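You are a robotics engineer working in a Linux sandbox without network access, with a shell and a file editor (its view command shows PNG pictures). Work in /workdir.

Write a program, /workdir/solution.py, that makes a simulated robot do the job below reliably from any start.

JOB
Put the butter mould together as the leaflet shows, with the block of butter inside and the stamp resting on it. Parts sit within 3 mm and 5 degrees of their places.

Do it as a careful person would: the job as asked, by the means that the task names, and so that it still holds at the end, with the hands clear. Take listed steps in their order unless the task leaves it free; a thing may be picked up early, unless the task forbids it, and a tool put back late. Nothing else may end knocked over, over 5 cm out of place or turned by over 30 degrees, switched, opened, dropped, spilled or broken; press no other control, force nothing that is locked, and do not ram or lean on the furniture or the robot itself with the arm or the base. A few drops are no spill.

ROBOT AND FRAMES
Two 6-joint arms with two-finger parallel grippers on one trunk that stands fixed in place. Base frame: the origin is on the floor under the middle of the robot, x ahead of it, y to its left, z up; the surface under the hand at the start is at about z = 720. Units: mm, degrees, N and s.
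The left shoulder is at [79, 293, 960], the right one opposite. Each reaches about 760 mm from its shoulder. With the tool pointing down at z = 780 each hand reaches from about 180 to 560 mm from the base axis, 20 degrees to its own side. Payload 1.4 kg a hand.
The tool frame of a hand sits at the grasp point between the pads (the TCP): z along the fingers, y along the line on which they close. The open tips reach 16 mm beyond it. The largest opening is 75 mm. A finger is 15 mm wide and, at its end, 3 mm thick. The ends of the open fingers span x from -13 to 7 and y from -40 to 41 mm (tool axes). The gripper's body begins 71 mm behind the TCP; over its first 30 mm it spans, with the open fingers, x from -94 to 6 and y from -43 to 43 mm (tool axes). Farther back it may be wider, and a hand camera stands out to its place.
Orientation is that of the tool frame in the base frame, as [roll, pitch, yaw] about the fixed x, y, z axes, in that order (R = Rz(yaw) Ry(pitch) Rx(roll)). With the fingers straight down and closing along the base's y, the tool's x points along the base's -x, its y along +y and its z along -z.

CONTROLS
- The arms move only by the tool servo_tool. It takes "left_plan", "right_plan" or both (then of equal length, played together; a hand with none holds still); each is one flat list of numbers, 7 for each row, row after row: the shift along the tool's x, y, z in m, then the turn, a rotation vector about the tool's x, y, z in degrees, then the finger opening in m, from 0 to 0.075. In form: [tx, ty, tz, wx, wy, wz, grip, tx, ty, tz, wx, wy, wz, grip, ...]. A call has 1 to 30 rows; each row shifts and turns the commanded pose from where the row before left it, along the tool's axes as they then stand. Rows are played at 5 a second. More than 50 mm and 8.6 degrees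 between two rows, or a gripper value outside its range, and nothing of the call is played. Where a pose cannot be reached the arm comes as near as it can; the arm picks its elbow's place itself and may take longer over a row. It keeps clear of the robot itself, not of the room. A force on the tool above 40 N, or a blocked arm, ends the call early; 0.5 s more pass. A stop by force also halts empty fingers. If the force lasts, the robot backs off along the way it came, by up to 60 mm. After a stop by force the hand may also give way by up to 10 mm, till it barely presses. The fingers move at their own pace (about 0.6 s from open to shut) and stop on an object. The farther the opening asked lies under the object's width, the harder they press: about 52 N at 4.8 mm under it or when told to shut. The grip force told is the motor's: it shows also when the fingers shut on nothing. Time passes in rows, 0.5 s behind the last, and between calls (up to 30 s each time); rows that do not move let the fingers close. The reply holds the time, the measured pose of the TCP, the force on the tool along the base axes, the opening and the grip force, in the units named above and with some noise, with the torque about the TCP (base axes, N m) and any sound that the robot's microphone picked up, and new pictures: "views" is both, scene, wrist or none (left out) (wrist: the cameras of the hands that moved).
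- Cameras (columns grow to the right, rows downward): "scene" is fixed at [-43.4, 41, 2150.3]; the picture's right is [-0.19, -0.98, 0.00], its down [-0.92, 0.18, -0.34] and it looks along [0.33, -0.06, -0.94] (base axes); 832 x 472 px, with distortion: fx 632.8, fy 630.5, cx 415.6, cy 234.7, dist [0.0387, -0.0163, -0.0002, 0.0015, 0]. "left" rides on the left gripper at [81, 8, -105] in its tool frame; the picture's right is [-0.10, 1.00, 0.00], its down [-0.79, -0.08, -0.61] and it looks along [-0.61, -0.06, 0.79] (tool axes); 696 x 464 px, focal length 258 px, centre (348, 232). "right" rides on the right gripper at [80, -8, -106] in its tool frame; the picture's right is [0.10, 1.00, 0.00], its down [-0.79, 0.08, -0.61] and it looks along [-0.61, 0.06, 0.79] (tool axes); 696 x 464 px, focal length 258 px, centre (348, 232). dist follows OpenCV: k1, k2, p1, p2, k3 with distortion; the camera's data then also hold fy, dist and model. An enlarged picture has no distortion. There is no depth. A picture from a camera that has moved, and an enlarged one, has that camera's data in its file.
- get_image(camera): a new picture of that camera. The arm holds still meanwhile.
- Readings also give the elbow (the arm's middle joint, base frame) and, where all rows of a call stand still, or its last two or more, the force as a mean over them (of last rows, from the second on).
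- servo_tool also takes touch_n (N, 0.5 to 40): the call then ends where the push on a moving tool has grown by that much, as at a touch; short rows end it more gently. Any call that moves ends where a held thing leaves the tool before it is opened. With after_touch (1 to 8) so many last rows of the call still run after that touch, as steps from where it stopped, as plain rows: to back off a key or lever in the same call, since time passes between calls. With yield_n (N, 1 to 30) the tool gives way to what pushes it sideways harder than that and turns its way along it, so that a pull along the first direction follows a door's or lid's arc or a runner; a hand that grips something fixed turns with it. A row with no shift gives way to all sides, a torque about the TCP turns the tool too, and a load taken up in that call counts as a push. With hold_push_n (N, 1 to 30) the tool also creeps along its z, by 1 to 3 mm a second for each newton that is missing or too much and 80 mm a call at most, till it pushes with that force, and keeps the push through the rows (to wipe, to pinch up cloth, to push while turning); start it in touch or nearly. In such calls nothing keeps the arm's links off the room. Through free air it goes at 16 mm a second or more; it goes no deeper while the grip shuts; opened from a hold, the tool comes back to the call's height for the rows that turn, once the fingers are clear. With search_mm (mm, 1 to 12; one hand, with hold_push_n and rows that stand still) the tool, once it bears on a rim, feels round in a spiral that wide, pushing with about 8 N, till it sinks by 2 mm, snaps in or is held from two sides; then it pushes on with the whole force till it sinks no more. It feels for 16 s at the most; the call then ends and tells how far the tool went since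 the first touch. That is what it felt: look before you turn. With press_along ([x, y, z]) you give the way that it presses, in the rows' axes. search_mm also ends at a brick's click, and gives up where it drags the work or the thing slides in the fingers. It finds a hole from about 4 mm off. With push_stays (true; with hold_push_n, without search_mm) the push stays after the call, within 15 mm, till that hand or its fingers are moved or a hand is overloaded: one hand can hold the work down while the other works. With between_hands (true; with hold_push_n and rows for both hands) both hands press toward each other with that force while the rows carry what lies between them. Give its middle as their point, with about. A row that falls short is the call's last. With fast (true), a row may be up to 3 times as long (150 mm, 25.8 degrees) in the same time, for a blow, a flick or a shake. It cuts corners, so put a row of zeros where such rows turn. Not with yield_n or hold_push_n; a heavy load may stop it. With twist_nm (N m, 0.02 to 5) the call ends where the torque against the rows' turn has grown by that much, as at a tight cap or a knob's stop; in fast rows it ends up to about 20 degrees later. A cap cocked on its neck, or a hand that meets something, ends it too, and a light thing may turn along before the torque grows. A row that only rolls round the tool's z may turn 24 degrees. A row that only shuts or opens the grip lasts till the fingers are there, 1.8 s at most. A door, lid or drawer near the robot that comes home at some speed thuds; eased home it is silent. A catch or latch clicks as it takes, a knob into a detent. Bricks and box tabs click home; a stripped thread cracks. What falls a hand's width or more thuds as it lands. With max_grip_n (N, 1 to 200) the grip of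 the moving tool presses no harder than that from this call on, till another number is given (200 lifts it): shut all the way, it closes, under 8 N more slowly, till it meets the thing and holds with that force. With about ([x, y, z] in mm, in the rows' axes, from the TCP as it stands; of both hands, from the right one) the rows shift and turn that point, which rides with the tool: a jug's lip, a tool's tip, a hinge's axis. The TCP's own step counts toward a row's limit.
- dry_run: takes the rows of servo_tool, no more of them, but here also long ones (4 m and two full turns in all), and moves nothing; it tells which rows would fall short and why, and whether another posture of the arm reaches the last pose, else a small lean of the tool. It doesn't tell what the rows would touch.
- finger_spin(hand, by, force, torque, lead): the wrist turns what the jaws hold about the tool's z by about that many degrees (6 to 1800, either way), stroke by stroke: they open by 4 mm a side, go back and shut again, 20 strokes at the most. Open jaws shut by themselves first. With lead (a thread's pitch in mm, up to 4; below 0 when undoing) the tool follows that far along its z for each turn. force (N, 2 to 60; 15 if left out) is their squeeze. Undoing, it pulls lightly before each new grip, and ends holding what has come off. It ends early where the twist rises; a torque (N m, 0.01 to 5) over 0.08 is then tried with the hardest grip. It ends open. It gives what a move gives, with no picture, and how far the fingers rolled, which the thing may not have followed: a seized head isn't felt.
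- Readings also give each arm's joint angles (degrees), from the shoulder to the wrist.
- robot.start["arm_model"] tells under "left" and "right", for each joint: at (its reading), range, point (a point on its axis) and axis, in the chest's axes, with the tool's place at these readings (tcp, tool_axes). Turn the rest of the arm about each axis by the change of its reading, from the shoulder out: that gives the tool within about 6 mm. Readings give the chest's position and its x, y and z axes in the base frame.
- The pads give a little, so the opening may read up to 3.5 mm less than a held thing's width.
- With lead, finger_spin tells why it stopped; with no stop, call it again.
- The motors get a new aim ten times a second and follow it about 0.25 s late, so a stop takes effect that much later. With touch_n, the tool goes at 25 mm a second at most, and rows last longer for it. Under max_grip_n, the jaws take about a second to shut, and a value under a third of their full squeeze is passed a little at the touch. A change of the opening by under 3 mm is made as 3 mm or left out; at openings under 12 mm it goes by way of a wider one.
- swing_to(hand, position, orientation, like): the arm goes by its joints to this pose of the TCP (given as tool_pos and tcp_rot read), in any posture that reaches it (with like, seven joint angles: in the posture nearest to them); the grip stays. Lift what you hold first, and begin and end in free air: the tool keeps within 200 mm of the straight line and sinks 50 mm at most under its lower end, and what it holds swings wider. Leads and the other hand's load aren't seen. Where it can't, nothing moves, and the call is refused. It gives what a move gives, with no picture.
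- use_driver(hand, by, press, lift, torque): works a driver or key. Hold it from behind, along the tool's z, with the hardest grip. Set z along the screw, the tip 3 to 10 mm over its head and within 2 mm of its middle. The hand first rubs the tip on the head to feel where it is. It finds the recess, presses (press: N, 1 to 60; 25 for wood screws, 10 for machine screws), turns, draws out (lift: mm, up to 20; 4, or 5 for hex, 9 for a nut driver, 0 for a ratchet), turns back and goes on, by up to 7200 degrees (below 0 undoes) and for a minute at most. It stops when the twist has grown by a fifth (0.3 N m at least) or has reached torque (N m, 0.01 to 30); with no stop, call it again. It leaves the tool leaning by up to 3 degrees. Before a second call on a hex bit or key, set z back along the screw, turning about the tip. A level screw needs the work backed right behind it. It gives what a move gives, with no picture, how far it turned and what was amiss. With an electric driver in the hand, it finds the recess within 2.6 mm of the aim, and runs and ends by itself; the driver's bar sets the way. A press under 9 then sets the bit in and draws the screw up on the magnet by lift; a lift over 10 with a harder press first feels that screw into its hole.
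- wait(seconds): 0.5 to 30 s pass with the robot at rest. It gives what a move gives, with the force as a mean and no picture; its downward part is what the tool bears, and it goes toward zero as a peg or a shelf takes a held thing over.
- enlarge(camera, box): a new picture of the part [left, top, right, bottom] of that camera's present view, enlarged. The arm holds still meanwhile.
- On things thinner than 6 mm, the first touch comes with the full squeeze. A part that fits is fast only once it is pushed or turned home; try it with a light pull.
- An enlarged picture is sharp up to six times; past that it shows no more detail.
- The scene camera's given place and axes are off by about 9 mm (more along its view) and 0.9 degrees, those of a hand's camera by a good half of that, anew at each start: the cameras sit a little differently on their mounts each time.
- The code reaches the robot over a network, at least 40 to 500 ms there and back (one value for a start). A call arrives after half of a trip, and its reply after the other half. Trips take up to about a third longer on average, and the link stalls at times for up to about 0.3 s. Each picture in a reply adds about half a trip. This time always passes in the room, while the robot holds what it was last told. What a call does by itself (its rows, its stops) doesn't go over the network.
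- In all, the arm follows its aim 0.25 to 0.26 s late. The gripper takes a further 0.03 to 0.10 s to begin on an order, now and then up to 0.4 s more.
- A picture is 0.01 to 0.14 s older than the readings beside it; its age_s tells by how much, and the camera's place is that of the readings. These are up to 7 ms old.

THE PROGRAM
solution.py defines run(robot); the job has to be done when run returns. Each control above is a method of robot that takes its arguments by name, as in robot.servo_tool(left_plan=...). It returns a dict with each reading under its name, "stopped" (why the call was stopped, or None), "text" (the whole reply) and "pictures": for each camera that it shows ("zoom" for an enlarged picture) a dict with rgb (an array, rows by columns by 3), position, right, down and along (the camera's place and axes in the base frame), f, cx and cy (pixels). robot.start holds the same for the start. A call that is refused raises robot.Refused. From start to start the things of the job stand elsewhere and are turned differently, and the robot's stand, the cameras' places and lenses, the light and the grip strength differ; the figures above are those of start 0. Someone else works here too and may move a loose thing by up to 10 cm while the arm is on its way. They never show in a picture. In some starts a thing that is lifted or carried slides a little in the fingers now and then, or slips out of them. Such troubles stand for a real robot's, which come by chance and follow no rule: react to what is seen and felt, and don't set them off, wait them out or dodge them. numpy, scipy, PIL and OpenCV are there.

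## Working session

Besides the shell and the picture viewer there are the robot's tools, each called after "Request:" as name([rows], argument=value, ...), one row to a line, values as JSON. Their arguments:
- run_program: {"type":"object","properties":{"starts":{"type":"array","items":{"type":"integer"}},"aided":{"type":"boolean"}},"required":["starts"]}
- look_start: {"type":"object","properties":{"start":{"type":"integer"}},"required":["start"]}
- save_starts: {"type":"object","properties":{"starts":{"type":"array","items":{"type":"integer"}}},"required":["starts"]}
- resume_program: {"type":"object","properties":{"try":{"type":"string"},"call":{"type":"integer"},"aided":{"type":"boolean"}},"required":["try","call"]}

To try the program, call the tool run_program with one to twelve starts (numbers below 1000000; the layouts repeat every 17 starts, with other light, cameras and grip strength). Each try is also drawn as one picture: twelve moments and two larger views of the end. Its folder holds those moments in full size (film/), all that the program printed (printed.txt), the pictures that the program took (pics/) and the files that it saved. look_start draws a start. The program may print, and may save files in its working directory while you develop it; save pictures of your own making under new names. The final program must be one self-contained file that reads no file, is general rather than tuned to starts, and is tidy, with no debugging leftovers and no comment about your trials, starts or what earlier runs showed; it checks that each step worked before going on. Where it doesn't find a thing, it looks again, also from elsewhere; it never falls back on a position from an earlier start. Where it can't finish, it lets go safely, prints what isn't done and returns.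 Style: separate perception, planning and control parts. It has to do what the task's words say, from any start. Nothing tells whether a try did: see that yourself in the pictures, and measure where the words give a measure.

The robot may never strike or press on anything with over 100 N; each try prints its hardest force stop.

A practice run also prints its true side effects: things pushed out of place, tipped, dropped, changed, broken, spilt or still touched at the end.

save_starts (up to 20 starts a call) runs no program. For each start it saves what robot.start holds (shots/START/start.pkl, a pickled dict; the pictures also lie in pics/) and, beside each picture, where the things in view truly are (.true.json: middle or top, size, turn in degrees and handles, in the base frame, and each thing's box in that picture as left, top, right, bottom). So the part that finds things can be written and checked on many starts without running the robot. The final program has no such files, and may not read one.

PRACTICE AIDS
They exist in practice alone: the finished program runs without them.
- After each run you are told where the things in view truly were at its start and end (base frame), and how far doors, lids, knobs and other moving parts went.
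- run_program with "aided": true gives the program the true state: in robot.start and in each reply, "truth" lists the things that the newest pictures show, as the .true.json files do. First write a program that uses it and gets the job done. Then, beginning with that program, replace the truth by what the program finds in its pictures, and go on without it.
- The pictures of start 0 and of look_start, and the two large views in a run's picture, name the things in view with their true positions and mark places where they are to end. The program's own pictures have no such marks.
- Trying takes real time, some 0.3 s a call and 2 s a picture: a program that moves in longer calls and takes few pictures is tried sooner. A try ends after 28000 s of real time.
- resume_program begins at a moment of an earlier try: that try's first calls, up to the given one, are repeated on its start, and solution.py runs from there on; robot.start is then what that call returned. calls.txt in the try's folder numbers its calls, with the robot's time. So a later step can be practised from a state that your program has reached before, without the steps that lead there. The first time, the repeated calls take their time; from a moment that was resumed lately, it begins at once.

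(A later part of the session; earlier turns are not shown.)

```bash
cd /workdir && cat src/80_skills.py
```

```text
class Mishap(Exception):
    """A step did not go as planned."""


class Surprise(Mishap):
    """A step was given up because things are not as its plan took them to be."""


class Skills:
    """What the hands can do, each step with its check."""

    ATTEMPTS = 5        # to get a part into its seat with one hold
    STRONG = 200.0      # no limit on the grip
    LEAST_SQUEEZE = 1.6     # N: enough to carry the butter
    BITES = (1.55, 2.55, 3.55, 4.55)    # how far under a soft thing's width the fingers are sent, one try after another

    def __init__(self, robot):
        self.arms = {side: Arm(robot, side) for side in ("left", "right")}
        self.world = World(robot, self.arms)
        self.router, self.planner, self.held_width = Router(self.world), Planner(self.world), 0.0

    # Moving

    def _follow(self, side, path, speed=30.0, free=True):
        arm, hand = self.arms[side], self.world.hands[side]
        done = arm.follow(np.array(path) - hand.link.value, speed, free)
        self.world.follow_arm(arm, not free)
        for load in self.world.borne_by(hand):
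            if hand.width < 0.6 * self.held_width or arm.squeeze < 0.4 * self.LEAST_SQUEEZE:
                self.world.lose(load)
                raise Mishap(f"the {load.name} left the fingers")
        if not done:
            raise Mishap(f"the {side} arm was stopped: {arm.reply['stopped'] or 'out of reach'}")

    def travel(self, side, goal):
        path = self.router.route(side, goal)
        if path is None:
            raise Mishap(f"the {side} arm has no free way")
        self._follow(side, path)

    def _travel_to(self, side, tool):
        self.travel(side, self.router.within_reach(side, tool))

    def park(self, side):
        arm = self.arms[side]
        if np.abs(self.world.hands[side].joints - POST).max() > 8:
            self.travel(side, POST)
        if arm.adrift:
            arm.anchor()
            self.world.follow_arm(arm, False)

    def _glide(self, side, tools, speed=8.0, free=False):
        """Moves the tool on straight lines through some poses."""
        tools, dense = [self.world.hands[side].pose] + list(tools), []
        for start, end in zip(tools, tools[1:]):
            count = 1 + int(np.linalg.norm(end[:3, 3] - start[:3, 3]) / 25)
            dense += [between(start, end, (step + 1) / count) for step in range(count)]
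        self._follow(side, self.router.within_reach(side, np.array(dense)), speed, free)

    def _settle(self, side, tool, point, tolerance, free=True):
        """Comes down to a pose from just above, again until a point on the tool is within tolerance."""
        hand, bias = self.world.hands[side], np.zeros(3)
        wanted = apply(hand.linkage.forward(self.router.within_reach(side, tool)), point)
        for again in range(5):
            path = self.router.within_reach(side, shift(*-bias) @ shift(z=(10, 0)) @ tool)
            if again:
                self._follow(side, path[:1], 5)
            self._follow(side, path, 5, free)
            miss = (apply(hand.pose, point) - wanted) * (1, 1, 0.6 * free)
            if np.linalg.norm(miss) < tolerance:
                return
            bias += 0.0 if free else 0.5 * miss

    def _grip(self, side, opening, force=STRONG):
        self.arms[side].grip(float(opening), force)
        self.world.follow_arm(self.arms[side], False)

    def _close(self, side, kind, width):
        """Shuts the fingers on a thing, on a soft one just far enough to hold it; tells whether they have it."""
        arm = self.arms[side]
        for opening in width - np.array(self.BITES) if kind.soft else [0]:
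            self._grip(side, opening, kind.force)
            if abs(arm.width - width + 1) < 4 and arm.squeeze > self.LEAST_SQUEEZE:
                return True
            self._grip(side, min(width + kind.play, FULL_OPENING))
        return False

    def _open(self, hand, opening, force):
        """Opens the fingers. Where they spread against something, they come off it and go a little higher."""
        for _ in range(3):
            self._grip(hand.name, opening)
            if hand.width > opening - 2:
                return
            self._grip(hand.name, max(hand.width - 3, 0), force)
            self._glide(hand.name, [shift(z=4) @ hand.pose], 5)

    def rise(self, side):
        """Takes a hand, with whatever it holds, straight up from the work."""
        hand = self.world.hands[side]
        if not self.world.borne_by(hand) and hand.width < 6:
            self._grip(side, 10)
        if hand.pose[2, 3] < TABLE + 160:
            self._glide(side, [shift(z=TABLE + 170 - hand.pose[2, 3]) @ hand.pose])

    # Looking

    def _see(self, side, thing):
        """Brings the belief about a thing up to date; a thing that is not found near its place is lost."""
        world, support = self.world, None
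        for camera, factor in ((side, 0), (side, 12), (other(side), 5)):
            world.loosen(thing.root, factor)
            support = world.look(camera, world.family(thing))[thing] or 0
            if support > (world.GOOD_FIT if factor else world.SURE_FIT):
                return
        if not isinstance(thing.parent, Hand):
            world.lose(thing)
        raise Surprise(f"the {thing.name} is not where it was")

    def _see_mould(self, side, part, seat):
        """Looks at a part and the mould with both hands' cameras; gives the part's supports."""
        world, base = self.world, self.world.base
        things = list(dict.fromkeys(world.family(base) + [part]))
        focus = np.vstack([part.corners, apply(base.pose @ seat, part.shape.corners)])
        looks = [world.look(other(side), things, np.vstack([focus, base.corners])), world.look(side, things, focus)]
        if max(look[base] or 0 for look in looks) < world.GOOD_FIT:
            self._see(side, base)
        return [look[part] for look in looks if look[part] is not None]

    def _see_held(self, side, part, seat, doubt):
        """Looks at a held part and the mould, both of which may have shifted."""
        self.world.loosen(part, doubt)
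        self.world.jostle(self.world.base, doubt)
        if max(self._see_mould(side, part, seat), default=0) < self.world.SURE_FIT:
            self._see(side, part)

    def inspect(self):
        """Takes the hands away and makes sure that every part that shows is still in its seat."""
        world = self.world
        for side in world.hands:
            self.park(side)
        world.jostle(world.base, 2)
        self._see("left", world.base)
        looks = [world.look(camera, world.family(world.base)) for camera in world.cameras]
        for part in world.borne_by(world.base):
            if max((look[part] for look in looks if look[part] is not None), default=1) < world.GOOD_FIT:
                world.lose(part)
                raise Mishap(f"the {part.name} is not in its seat")

    # Taking and letting go

    def _reach_for(self, carry, opening):
        """Brings an open hand down to its pose on a thing, by sight; gives the twist by which it is off."""
        world, thing, side = self.world, carry.thing, carry.side
        hand, planned = world.hands[side], thing.pose

        def tool(share=0.0):
            return hover(thing.pose @ carry.taken, share)

        def see():
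            self._see(side, thing)
            if (offset(thing.pose, planned) > (30, 15)).any():
                raise Surprise(f"the {thing.name} lies otherwise than thought")

        self.park(other(side))
        if thing.kind.soft:
            self._grip(side, 0)     # the fingers move in whole millimetres, which count exactly from here
        self._grip(side, opening)
        self._travel_to(side, tool(1))
        world.jostle(thing, 3)
        see()
        self._glide(side, [tool(0.5)], 12, free=True)
        see()
        for tolerance in (3.5, 4.5, 6):
            self._settle(side, tool(0.38), PAD, np.clip(0.3 * (hand.width - carry.width), 1.4, 2.0))
            self._glide(side, [tool()], 6)
            see()
            found = to_twist(inverse(tool()) @ hand.pose)
            if math.hypot(0.7 * found[0], found[2]) < tolerance:
                return found
            self._glide(side, [tool(0.38)], 6)
        raise Mishap(f"the fingers did not get down to the {thing.name}")

    def shove(self, carry):
        """Pushes a part along with the fingertips; it then has to be found anew."""
        part, hand, move = carry.thing, self.world.hands[carry.side], carry.place @ inverse(carry.thing.pose)
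        self._reach_for(carry, carry.width)
        goal, part.handled = move @ part.pose @ carry.taken, True
        self.world.lose(part)
        self._glide(hand.name, [goal], 6)
        self._glide(hand.name, [hover(hand.pose)])

    def take(self, carry):
        """Closes a hand on a thing; a part is then lifted clear."""
        world, thing, side = self.world, carry.thing, carry.side
        hand, found = world.hands[side], self._reach_for(carry, min(carry.width + thing.kind.play, FULL_OPENING))
        if not self._close(side, thing.kind, carry.width):
            raise Mishap(f"the fingers did not close on the {thing.name}")
        self.held_width, bearers = hand.width, {one.root for one in world.touching(thing)}
        world.put(thing, hand, inverse(carry.held @ from_twist(found * (1, 0, 1, 0, 1, 0))), thing.kind.hold, 2)
        if thing.kind.fit:
            self._glide(side, [shift(z=self.planner.lift(thing)) @ hand.pose], 6)
            for bearer in bearers:
                world.jostle(bearer, 2)
            self._see(side, thing)

    def let_go(self, thing, parent=None):
        """Opens the hand that holds a thing and backs it off. The thing is then borne by `parent`, or by the table."""
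        world, hand = self.world, thing.parent
        self.arms[hand.name].relax()
        self._open(hand, release_opening(hand.width + 2), thing.kind.force)
        if parent:
            world.put(thing, parent, inverse(parent.pose) @ thing.pose, LEANING, 2)
        else:
            world.put(thing, None, lying_pose(thing.kind, thing.pose), LYING, 4)
        self._glide(hand.name, [shift(z=22) @ hand.pose @ shift(z=-25)])

    # Putting down

    def deliver(self, carry):
        """Brings a held thing to its seat or place."""
        if carry.seat is not None:
            return self._insert(carry.thing, carry.side, carry.seat)
        thing, side = carry.thing, carry.side
        if thing.kind.fit:
            self._travel_to(side, shift(z=Planner.LIFT + 10) @ carry.place @ inverse(thing.link.value))
            self.world.loosen(thing, 2)
            self.world.look(side, [thing] + self.world.known_near(thing))
            self._glide(side, shift(z=(8, -5)) @ carry.place @ inverse(thing.link.value), 5)
        else:
            self._glide(side, slide_path(thing.pose, carry.place) @ inverse(thing.link.value))
        self.let_go(thing)
        self._see(side, thing)

    def set_down(self, part):
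        """Lowers a part onto whatever is under it, and lets it go."""
        hand, depths = part.parent, np.arange(2, 500, 2)
        balls = np.vstack([placed_balls(part.pose, part.shape.balls), hand_balls(hand.pose, hand.width)])
        gaps = clearance(placed_balls(shift(z=-depths), balls), [TABLE_SOLID] + self.world.solids([part]))
        self._glide(hand.name, [shift(z=-depths[np.argmax(gaps < 0)]) @ hand.pose])
        self.let_go(part)

    def _tool_for(self, part, place):
        """The tool's pose that brings a held part to a place in the base's frame."""
        return self.world.base.pose @ place @ inverse(part.link.value)

    def _height(self, part, seat, pick=max):
        """How far the corners of a part lie above where they would in a seat: at the most, or at the least."""
        return pick(apply(inverse(seat) @ inverse(self.world.base.pose) @ part.pose, part.shape.corners)[:, 2]
                    - part.shape.corners[:, 2])

    def _insert(self, part, side, seat):
        world, fit = self.world, part.kind.fit
        self.park(other(side))
        self._travel_to(side, self._tool_for(part, shift(z=fit.rim + 32) @ seat))
        for attempt in range(self.ATTEMPTS):
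            self._see_held(side, part, seat, 2.5)
            ways = self.planner.entries(part, seat)
            if not ways:
                break
            landing, *steps = ways[attempt % len(ways)][1]
            self._land(part, side, seat, landing)
            self._feel_along(part, side, seat, steps)
            if self._push_home(part, side, seat):
                self.let_go(part, world.base)
                return self._check_seated(part, side, seat)
            self._glide(side, [shift(z=fit.rim + 22 - self._height(part, seat, min)) @ world.hands[side].pose], 6)
        raise Mishap(f"the {part.name} does not go in as it is held")

    def _land(self, part, side, seat, step):
        """Sets a part's leading corner lightly into the gap that it is to enter."""
        for height in (13, 0, 0, 0):
            self._settle(side, self._tool_for(part, shift(z=height) @ step.place), apply(part.link.value, step.point),
                         2.0 if height else 1.0, free=height > 0)
            self._see_held(side, part, seat, 0.3)
            miss = apply(inverse(self.world.base.pose) @ part.pose, step.point) - apply(step.place, step.point)
            if not height and np.linalg.norm(miss * (1, 1, 0.15)) < 1.5:
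                return

    def _feel_along(self, part, side, seat, steps):
        """Takes a part through some steps in which it bears on the mould, and then looks where both have got to."""
        linkage, axes, path = part.parent.linkage, self.world.base.pose[:3, :3], []
        for step in steps:
            joints = self.router.within_reach(side, self._tool_for(part, step.place))
            path.append(joints + linkage.give(joints, apply(part.link.value, step.point), axes @ step.force))
        self._follow(side, path, 5, free=False)
        self._see_held(side, part, seat, 2.0)

    def _push_home(self, part, side, seat):
        """Lowers a part that has entered the mould, rocking it where it sticks; tells whether it got there."""
        fit, last = part.kind.fit, self.planner.release_height(part, seat)
        height, stalls, stuck = self._height(part, seat), 0, False
        while height > 1.1 * last + 2.5:
            if height > fit.rim - 3.5 or stalls > 2:
                return False
            self._feel_along(part, side, seat, lowering_steps(fit, seat, height, last, stuck))
            before, height = height, self._height(part, seat)
            stuck = height > before - 3
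            stalls += stuck
        return True

    def _check_seated(self, part, side, seat):
        """Makes sure that a released part lies in its seat; otherwise notes where it does lie."""
        world, released = self.world, shift(z=-part.kind.fit.drop) @ part.link.value
        world.jostle(world.base, 1.5)
        world.put_in_seat(part, seat)
        if np.mean(self._see_mould(side, part, seat) or 0) > world.SURE_FIT:
            return
        world.put(part, world.base, released, LEANING, 3)
        seen = max(self._see_mould(side, part, seat), default=0) > world.GOOD_FIT
        if seen and is_seated(part.link.value, seat):
            return world.put_in_seat(part, seat)
        if not seen:
            world.lose(part)
        raise Mishap(f"the {part.name} is not in its seat")
```

```bash
cd /workdir && cat src/90_job.py src/40_world.py
```

```text
# ----------------------------------------------------------------------------
# The job
# ----------------------------------------------------------------------------

class Job:
    """Works through the leaflet's steps, and starts anew from what it sees when one goes wrong."""

    MOST_CARRIES, MOST_REPEATS = 50, 5

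    def __init__(self, robot):
        self.robot, self.skills, self.mishaps = robot, Skills(robot), collections.Counter()
        self.world, self.planner = self.skills.world, self.skills.planner
        self.uncalibrated = [side for side in self.world.hands if not self.world.calibrate(self.world.cameras[side])]
        self.unsettled, self.tries, self.troubles = True, 0, (Mishap, robot.Refused, np.linalg.LinAlgError)

    def run(self):
        for _ in range(self.MOST_CARRIES):
            try:
                if not self._advance():
                    break
            except self.troubles as mishap:
                print(f"Trouble: {mishap}")
                self.unsettled, stage = True, (str(mishap), len(self.world.loose_parts()))
                self.mishaps[stage] += 1
                if self.mishaps[stage] > self.MOST_REPEATS:
                    break
        self._withdraw()
        self._report()

    def _advance(self):
        """Makes the next carry; tells whether there was one to make."""
        if self.unsettled:
            self._step_back()
        self._locate()
        held = self.world.held()
        self.tries = self.tries + 1 if held else 0
        carry = self.planner.onward(held, may_seat=self.tries < 2) if held else self.planner.next_carry()
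        if carry is None:
            self.skills.inspect()
            return False
        if not np.isfinite(carry.cost):
            raise Mishap("no hand has a way to make the next step")
        if not held:
            self._begin(carry)
        if self.world.held():
            self.skills.deliver(carry)
        return True

    def _begin(self, carry):
        try:
            (self.skills.shove if carry.held is None else self.skills.take)(carry)
        except Mishap as mishap:
            if not isinstance(mishap, Surprise):
                self.planner.discourage(carry)
            raise

    def _step_back(self):
        """Frees the hands from whatever they were doing; a part stays in the fingers."""
        held = self.world.held()
        if held and not held.kind.fit:
            self.skills.let_go(held)
        for side in self.world.hands:
            self.skills.rise(side)
        for side, arm in self.skills.arms.items():
            if arm.adrift:
                self.skills.park(side)
        self.unsettled = False

    def _missing(self):
        return [thing for thing in self.world.lost() if thing is self.world.base or thing.kind.fit or self.world.borne_by(thing)]

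    def _locate(self):
        """Finds what is lost: from the posts, and then from one lookout after another."""
        world, skills = self.world, self.skills
        if not self._missing():
            return
        for side in world.hands:
            skills.park(side)
        self.uncalibrated = [side for side in self.uncalibrated if not world.calibrate(world.whole_view(side))]
        world.survey()
        for posture, side in itertools.product(LOOKOUTS, world.hands):
            if self._missing():
                skills.park(other(side))
                skills.travel(side, posture)
                world.survey()
        world.note_ground()
        if self._missing():
            raise Mishap(f"the {self._missing()[0].name} is nowhere to be seen")

    def _withdraw(self):
        """Puts down what is still held and takes both hands clear."""
        for last_try in (False, False, True, True):
            try:
                self._step_back()
                held = self.world.held()
                carry = held and self.planner.onward(held, may_seat=False)
                if carry and np.isfinite(carry.cost) and not last_try:
                    self.skills.deliver(carry)
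                elif held:
                    self.skills.set_down(held)
                for side in self.world.hands:
                    self.skills.park(side)
                return
            except self.troubles as mishap:
                print(f"Trouble: {mishap}")

    def _report(self):
        undone = [part.name for part in self.world.loose_parts()]
        print("Not in place: " + ", ".join(undone) if undone else "The mould is put together.")


def run(robot):
    Job(robot).run()
class JointLink(Link):
    """An arm. Its value is how far the true joint angles lie from the readings."""

    def __init__(self, linkage, reading):
        super().__init__(np.zeros(6))
        self.linkage, self.reading = linkage, reading

    def matrix(self):
        return self.linkage.forward(self.reading + self.value)

    def basis(self):
        return self.linkage.jacobian(self.reading + self.value)

    def moved(self, value, change):
        return value + change


class Hand(Body):
    """What is believed about one arm and its fingers."""

    def __init__(self, side, link):
        super().__init__(side, None, link)
        self.linkage, self.width = link.linkage, FULL_OPENING

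    @property
    def joints(self):
        return self.link.reading + self.link.value

    def solids(self, with_camera=True):
        *links, _, tool = self.linkage.frames(self.joints)
        gripper = finger_boxes(self.width) + HAND_BODY + (HAND_CAMERA if with_camera else [])
        return [(frame, link[None]) for frame, link in zip(links, ARM_LINKS)] + [(tool, np.array(gripper))]


# How freely a thing can shift (mm) and turn (degrees) where it is.
LYING = np.array([1, 1, 0.05, 0.02, 0.02, 0.6])
LEANING = np.array([1, 1, 1, 1.5, 1.5, 1])
TUMBLED = np.array([1, 1, 1, 2, 2, 2])
RACKED = np.array([1.5, 0.6, 0.15, 0.8, 0.15, 0.4])


class Thing(Body):
    """A thing of the job. Its parent is the hand, rack or base that bears it; None for the table."""

    def __init__(self, kind, link):
        super().__init__(kind.name, kind.shape, link)
        self.kind, self.freedom, self.seat, self.groove_votes = kind, LYING, None, 0.0
        self.lost, self.handled = True, False

    @property
    def root(self):
        return self.parent if isinstance(self.parent, Thing) else self

    @property
    def solid(self):
        return self.pose, self.shape.solid

    @property
    def corners(self):
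        return apply(self.pose, self.shape.corners)

    @property
    def pivot(self):
        """The axes, in its own frame, to which its freedom refers."""
        if isinstance(self.parent, Hand):
            return inverse(self.link.value) @ shift(*PAD)
        return np.eye(4) if self.parent else pose(self.link.value[:3, :3].T)


def lying_pose(kind, place):
    """The pose on the table into which a thing sinks from a pose just over it."""
    rest = max(kind.rests, key=lambda rest: (place @ inverse(rest))[2, 2])
    level = place @ inverse(rest)
    return shift(level[0, 3], level[1, 3], TABLE) @ turn("z", heading(level)) @ rest


def is_seated(place, seat):
    return (offset(place, seat) < (3, 4)).all()


def grounded(shape, place):
    """A pose over the origin with the same rotation, and the shape's lowest corner at height 0."""
    rotation = pose(place[:3, :3])
    return shift(z=-apply(rotation, shape.corners)[:, 2].min()) @ rotation


def camera_pose(picture):
    left, _, right = np.linalg.svd(np.array([picture["right"], picture["down"], picture["along"]], float).T)
    return pose(left @ right, picture["position"])


class World:
    """Where the things, the hands and the cameras are believed to be."""

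    JOINT_ERROR = np.array([0.8, 1.2, 1.5, 2.2, 2.2, 2.2])
    GOOD_FIT, SURE_FIT, CLEAR_FIT, PLAIN_FIT = 0.5, 0.68, 0.75, 0.82
    FINEST_PIXEL = 0.28

    def __init__(self, robot, arms):
        self.robot, self.belief, self.rng = robot, Belief(), np.random.default_rng(0)
        pictures = robot.start["pictures"]
        chains = {"scene": [self.belief.add(Link(camera_pose(pictures["scene"])), (8, 8, 16, 1, 1, 1))]}
        self.hands, self.things, self.ground = {}, [], np.zeros((0, 3))
        for side, arm in arms.items():
            link = self.belief.add(JointLink(arm.linkage, arm.joints), self.JOINT_ERROR)
            mount = Link(inverse(link.matrix()) @ camera_pose(pictures[side]))
            self.hands[side], chains[side] = Hand(side, link), [link, self.belief.add(mount, (4, 4, 7, 0.4, 0.4, 0.4))]
        self.cameras = {name: View(name, pictures[name], chain) for name, chain in chains.items()}
        for kind in (BASE, LONG_RACK, SHORT_RACK, HOOP, LEAFLET, BUTTER, STAMP, SLAB):
            thing = self._add(kind)
            if kind in RACKS:
                board, spacing = RACKS[kind]
                for sign in (1, -1):
                    self.put(self._add(board), thing, shift(0, sign * spacing, RACK_FLOOR), RACKED, 1.5)
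        self.base = self.all(BASE)[0]

    # What is where

    def _add(self, kind):
        self.things.append(Thing(kind, self.belief.add(Link(np.eye(4)), np.zeros(6))))
        return self.things[-1]

    def all(self, kind):
        return [thing for thing in self.things if thing.kind is kind]

    def known(self):
        return [thing for thing in self.things if not thing.root.lost]

    def lost(self):
        return [thing for thing in self.things if thing.lost]

    def borne_by(self, body):
        return [thing for thing in self.things if thing.parent is body]

    def held(self):
        return next((thing for thing in self.things if isinstance(thing.parent, Hand)), None)

    def known_near(self, thing):
        """The other things that can show in a close picture of one."""
        return [one for one in self.known() if one is not thing and np.linalg.norm((one.pose - thing.pose)[:3, 3]) < 180]

    def touching(self, thing):
        balls = placed_balls(thing.pose, thing.shape.balls)
        return [one for one in self.known() if one is not thing and clearance(balls, [one.solid]) < 6]

    def family(self, thing):
        """A thing with what it stands in, and whatever else stands in that."""
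        return [thing.root] + self.borne_by(thing.root)

    def loose_parts(self):
        """The parts that are not in their seats, in the order of the steps."""
        return [part for kind in STEPS for part in self.all(kind) if part.seat is None]

    def open_seats(self, kind):
        taken = [part.seat for part in self.all(kind)]
        return [index for index, seat in enumerate(kind.fit.seats) if not any(a is b for a in seat for b in taken)]

    def solids(self, without=()):
        return [thing.solid for thing in self.known() if thing not in without]

    def occluders(self, camera, without=()):
        return self.solids(without) + [solid for side, hand in self.hands.items() for solid in hand.solids(side != camera)]

    def put(self, thing, parent, place, freedom, doubt=1.0):
        """Notes that a thing now lies at about `place` in its parent's frame."""
        thing.parent, thing.freedom, thing.lost, thing.seat = parent, np.asarray(freedom), False, None
        thing.shape, thing.handled = thing.kind.shape, thing.handled or bool(thing.kind.fit) and isinstance(parent, Hand)
        if thing.kind.soft and isinstance(parent, Hand):
            thing.shape = thing.shape.squeezed(np.abs(place[1, :3]).argmax(), parent.width)
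        self.belief.reset(thing.link, place)
        self.loosen(thing, doubt)

    def put_in_seat(self, part, seat):
        self.put(part, self.base, seat, part.kind.fit.slack)
        part.seat = seat

    def _note_if_seated(self, thing):
        """Allows for a part that has fallen, or was left, in a seat."""
        for index in self.open_seats(thing.kind) if thing.handled and not self.base.lost else ():
            for seat in thing.kind.fit.seats[index]:
                if is_seated(inverse(self.base.pose) @ thing.pose, seat):
                    self.put_in_seat(thing, seat)

    def turn_over(self, thing, axis, degrees):
        """Turns a thing's model about its middle; all that is known of its place is kept."""
        self.belief.attach(thing.link, thing.shape.turned(axis, degrees))
        self.loosen(thing, 1)

    def lose(self, thing):
        thing.parent, thing.lost, thing.seat = None, True, None
        for member in self.family(thing):
            member.groove_votes = 0.0

    def loosen(self, thing, factor):
        self.belief.loosen(thing.link, factor * thing.freedom, thing.pivot)

    def jostle(self, thing, factor):
        """Allows for a thing having been pushed about, along with what is seated in it."""
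        self.loosen(thing.root, factor)
        for member in self.borne_by(thing.root):
            if member.seat is None:
                self.loosen(member, 0.5)
            else:
                self.put_in_seat(member, member.seat)

    def follow_arm(self, arm, strained):
        """Takes an arm's new readings; the joints' errors change with its posture and its load."""
        hand = self.hands[arm.side]
        travel = np.abs(arm.joints - hand.link.reading)
        if travel.max() > 0.15:
            share = 0.1 + 0.1 * strained + 0.004 * (travel + travel.max())
            self.belief.loosen(hand.link, self.JOINT_ERROR * np.minimum(share, 0.6))
        hand.link.reading, hand.width = arm.joints, arm.width

    def note_ground(self):
        """Remembers where things have stood: between those places the table is known to be."""
        corners = np.vstack([self.ground] + [thing.corners for thing in self.known() if thing.parent is None])
        self.ground = corners[corners[:, 2] < TABLE + 15]

    # Pictures

    def whole_view(self, camera):
        return View(camera, self.robot.get_image(camera=camera)["pictures"][camera], self.cameras[camera].chain)

    def close_view(self, camera, points, margin):
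        """A new view, enlarged on some points with `margin` mm round them; None if they are out of sight."""
        whole = self.cameras[camera]
        seen = apply(inverse(whole.pose), points)
        pixels, pixel_size = whole.pixels(seen), max(np.median(seen[:, 2]), 50) / whole.focal[0]
        pad = 4 + margin / pixel_size
        low, high = np.maximum(pixels.min(axis=0) - pad, 0), np.minimum(pixels.max(axis=0) + pad, whole.size)
        if (high - low).min() < 8 or seen[:, 2].max() < 50:
            return None
        size = np.maximum(high - low, whole.size * np.clip(self.FINEST_PIXEL / pixel_size, 1 / 6, 1))
        low = np.clip((low + high - size) / 2, 0, whole.size - size)
        reply = self.robot.enlarge(camera=camera, box=[int(edge) for edge in np.r_[low, low + size]])
        return View(camera, reply["pictures"]["zoom"], whole.chain)

    def calibrate(self, view):
        """Finds how a hand's camera sits on its mount, from the fingers that it sees."""
        hand, prior = self.hands[view.camera], self.belief.save()
        fingers = Body("fingers", FingerOutline(hand.width), hand.link)
        (share, _), = fit_edges(self.belief, view, [fingers], list, self.rng)
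        if share < self.SURE_FIT:
            self.belief.restore(prior)
        self.belief.loosen(view.chain[1], (0.3, 0.3, 0.4, 0.1, 0.1, 0.1))
        return share >= self.SURE_FIT

    def _fit_once(self, view, things):
        supports, prior = {}, self.belief.save()
        while things:
            results = fit_edges(self.belief, view, things, lambda: self.occluders(view.camera), self.rng)
            supports.update({thing: share if count >= 15 else None for thing, (share, count) in zip(things, results)})
            good = [thing for thing in things if supports[thing] is None or supports[thing] >= self.GOOD_FIT]
            if len(good) == len(things):
                break
            self.belief.restore(prior)
            things = good
        return supports

    def fit(self, view, things):
        """Fits things to a view. Gives each one's support, or None where too little of it is in sight.

        Things that fit badly get a second chance with more freedom.
        """
        self.belief.loosen(view.chain[-1], (0.05, 0.05, 0.05, 0.02, 0.02, 0.02))
        prior = self.belief.save()
        supports = self._fit_once(view, things)
        doubtful = [thing for thing in things if supports[thing] is not None and supports[thing] < self.SURE_FIT]
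        if doubtful:
            first = self.belief.save()
            self.belief.restore(prior)
            for thing in doubtful:
                self.loosen(thing, 5)
            if view.camera in self.hands:
                self.belief.loosen(view.chain[0], 0.3 * self.JOINT_ERROR)
            second = self._fit_once(view, things)
            gains = {thing: (second[thing] or 0) - support for thing, support in supports.items() if support is not None}
            if sum(gains.values()) > 0.15 and any((second[thing] or 0) > self.SURE_FIT for thing in doubtful):
                return second
            self.belief.restore(first)
        return supports

    def _view_of(self, camera, things, focus=None):
        """A close view of some things, or of some points among them, as wide as the doubt about their places needs."""
        doubt = max(self.belief.spread(thing.chain, self.cameras[camera].chain)[:3].max() for thing in things)
        focus = np.vstack([thing.corners for thing in things]) if focus is None else focus
        return self.close_view(camera, focus, 8 + 2 * doubt)

    def look(self, camera, things, focus=None):
        """Takes a close picture of some things and brings the belief up to date with it."""
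        view = self._view_of(camera, things, focus)
        if view is None:
            return dict.fromkeys(things)
        supports = self.fit(view, things)
        for thing in things:
            if thing.kind is SIDE_BOARD and thing is not self.held() and (supports[thing] or 0) > self.GOOD_FIT:
                self._check_grooves(view, thing)
        return supports

    def _check_grooves(self, view, board):
        """Turns a side board's model round if the pictures, taken together, show the grooves on its other face."""
        board.groove_votes += groove_evidence(view, board.pose, self.occluders(view.camera, [board]))
        if board.groove_votes < -2:
            board.groove_votes *= -1
            self.turn_over(board, "z", 180)
            board.seat = None

    # Searching

    def colour_views(self, cameras):
        return [ColourMaps(self.whole_view(camera), self.occluders(camera)) for camera in cameras]

    def _template(self, thing, rest):
        return Template([(thing.kind, rest)] + [(one.kind, rest @ one.link.value) for one in self.borne_by(thing)], self.rng)

    def _standing_places(self, thing, pictures):
        rest = thing.kind.rests[0]
        template, ranked = self._template(thing, rest), []
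        for colours in pictures:
            colours.discount(self.occluders(colours.view.camera))
            ranked += [(score, (colours, place @ rest)) for score, place in template.likely_places(colours, self.rng)]
        return [candidate for score, candidate in sorted(ranked, key=lambda pair: -pair[0]) if score > 0.5]

    def _tumbled_places(self, part, pictures):
        layers = [([TABLE_SOLID], TABLE_TOP)] + [([one.solid], one.kind.material) for one in self.known() if one is not part]
        silhouettes = [Silhouette(colours, layers + [(self.occluders(colours.view.camera, self.things), WHITE)])
                       for colours in pictures]
        return tumbled_places(part.kind, silhouettes, self.rng)

    def _candidates(self, thing, pictures):
        """What the colours suggest for a lost thing: the picture, a pose, and the thing's freedom there."""
        if not thing.handled:
            for source, place in distinct(self._standing_places(thing, pictures), thing.shape)[:6]:
                yield source, place, LEANING if thing.kind in (BUTTER, LEAFLET) else LYING
        if thing.kind.fit and len(pictures) > 1:
            for source, place in distinct(self._tumbled_places(thing, pictures), thing.shape)[:8]:
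                yield source, place, TUMBLED

    def _rating(self, thing, colours, supports):
        """How well the edges and the colours of a picture bear out a thing on the table; None if it is out of sight."""
        family, rest = self.family(thing), grounded(thing.shape, thing.pose)
        shares = [supports[member] for member in family if supports[member] is not None]
        match = self._template(thing, rest).match(colours, thing.pose @ inverse(rest), [member.solid for member in family],
                                                  self.occluders(colours.view.camera, family))
        return math.sqrt(np.mean(shares) * match) if shares and match is not None else None

    def _try_place(self, thing, source, place, freedom, pictures):
        """Fits a thing to all pictures, beginning at a place that one of them suggests; rates the outcome."""
        family, ratings = self.family(thing), []
        self.put(thing, None, place, freedom, 5)
        self.belief.loosen(thing.link, (80, 80, 0, 0, 0, 4), thing.pivot)
        self.belief.sighted(thing.chain, source.view.chain, 5 + np.ptp(thing.shape.corners) / 60)
        for colours in sorted(pictures, key=lambda picture: picture is not source):
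            prior = self.belief.save()
            rating = self._rating(thing, colours, self._fit_once(colours.view, family))
            ratings += [] if rating is None else [rating]
            if not ratings or ratings[0] < self.GOOD_FIT:
                return 0.0
            if colours is not source and (rating or 0) < self.SURE_FIT:
                self.belief.restore(prior)
        room = clearance(placed_balls(thing.pose, thing.shape.balls), self.solids(family))
        return (sum(ratings) + 0.5 * self.SURE_FIT) / (len(ratings) + 0.5) if room > -6 else 0.0

    def _confirm(self, thing, cameras):
        """Rates a find on close pictures; these also tell it from the poses that look the same from afar."""
        family, found, trials = self.family(thing), self.belief.save(), []
        views = list(filter(None, (self._view_of(camera, family) for camera in cameras)))
        for twin in (None, *thing.kind.twins):
            if twin:
                self.belief.restore(found)
                self.turn_over(thing, *twin)
            supports = [share for share in (self.fit(view, family)[thing] for view in views) if share is not None]
            upright = abs(thing.pose[2, 2]) * (0.03 if thing.handled else 0.4)
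            trials.append((np.mean(sorted(supports)[-2:] or 0), upright, self.belief.save()))
        support, _, state = max(trials, key=lambda trial: trial[0] + trial[1])
        self.belief.restore(state)
        if thing.kind.reversible and thing.pose[:3, 2] @ (-0.5, 0, 1) < 0:
            self.turn_over(thing, "y", 180)
        return support

    def find(self, thing, pictures, least=SURE_FIT):
        """Looks for a lost thing in pictures of one moment."""
        prior, trials = self.belief.save(), []
        for source, place, freedom in self._candidates(thing, pictures):
            rating = self._try_place(thing, source, place, freedom, pictures)
            trials.append((rating, source, freedom, self.belief.save()))
            self.belief.restore(prior)
            if rating > self.PLAIN_FIT:
                break
        least, least_close = (self.GOOD_FIT, self.CLEAR_FIT) if thing.handled else (least, self.GOOD_FIT)
        for rating, source, thing.freedom, state in sorted(trials, key=lambda trial: -trial[0])[:2]:
            self.belief.restore(state)
            cameras = [colours.view.camera for colours in pictures if thing.kind.fit or colours is source]
            if rating > least and self._confirm(thing, cameras) > least_close:
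                self._note_if_seated(thing)
                return True
        self.belief.restore(prior)
        self.lose(thing)
        return False

    def _line_up(self, colours):
        """Fits a picture to the known things and rates them. If they don't fit, what was learnt of the arm is dropped."""
        view, known = colours.view, self.known()
        for last_try in (view.camera not in self.hands, True):
            prior, supports = self.belief.save(), self.fit(view, known)
            ratings = {thing: self._rating(thing, colours, supports) for thing in known if thing.parent is None}
            ratings = {thing: rating for thing, rating in ratings.items() if rating is not None}
            if ratings and np.percentile(list(ratings.values()), 75) > self.CLEAR_FIT:
                return ratings
            self.belief.restore(prior)
            if last_try or not ratings:
                return {}
            self.belief.reset(view.chain[0], np.zeros(6))
            self.belief.loosen(view.chain[0], self.JOINT_ERROR)

    def survey(self):
        """Checks the known things and finds what it can. The scene camera's plain finds line the other cameras up."""
        pictures = self.colour_views(self.cameras)
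        for thing in self.lost():
            if thing.kind in (BASE, HOOP, *RACKS):
                self.find(thing, pictures[:1], self.CLEAR_FIT)
        ratings = [self._line_up(colours) for colours in pictures]
        for thing in self.known():
            if max((each[thing] for each in ratings if thing in each), default=1) < self.GOOD_FIT:
                self.lose(thing)
        for thing in self.lost():
            self.find(thing, pictures)
        return pictures
```

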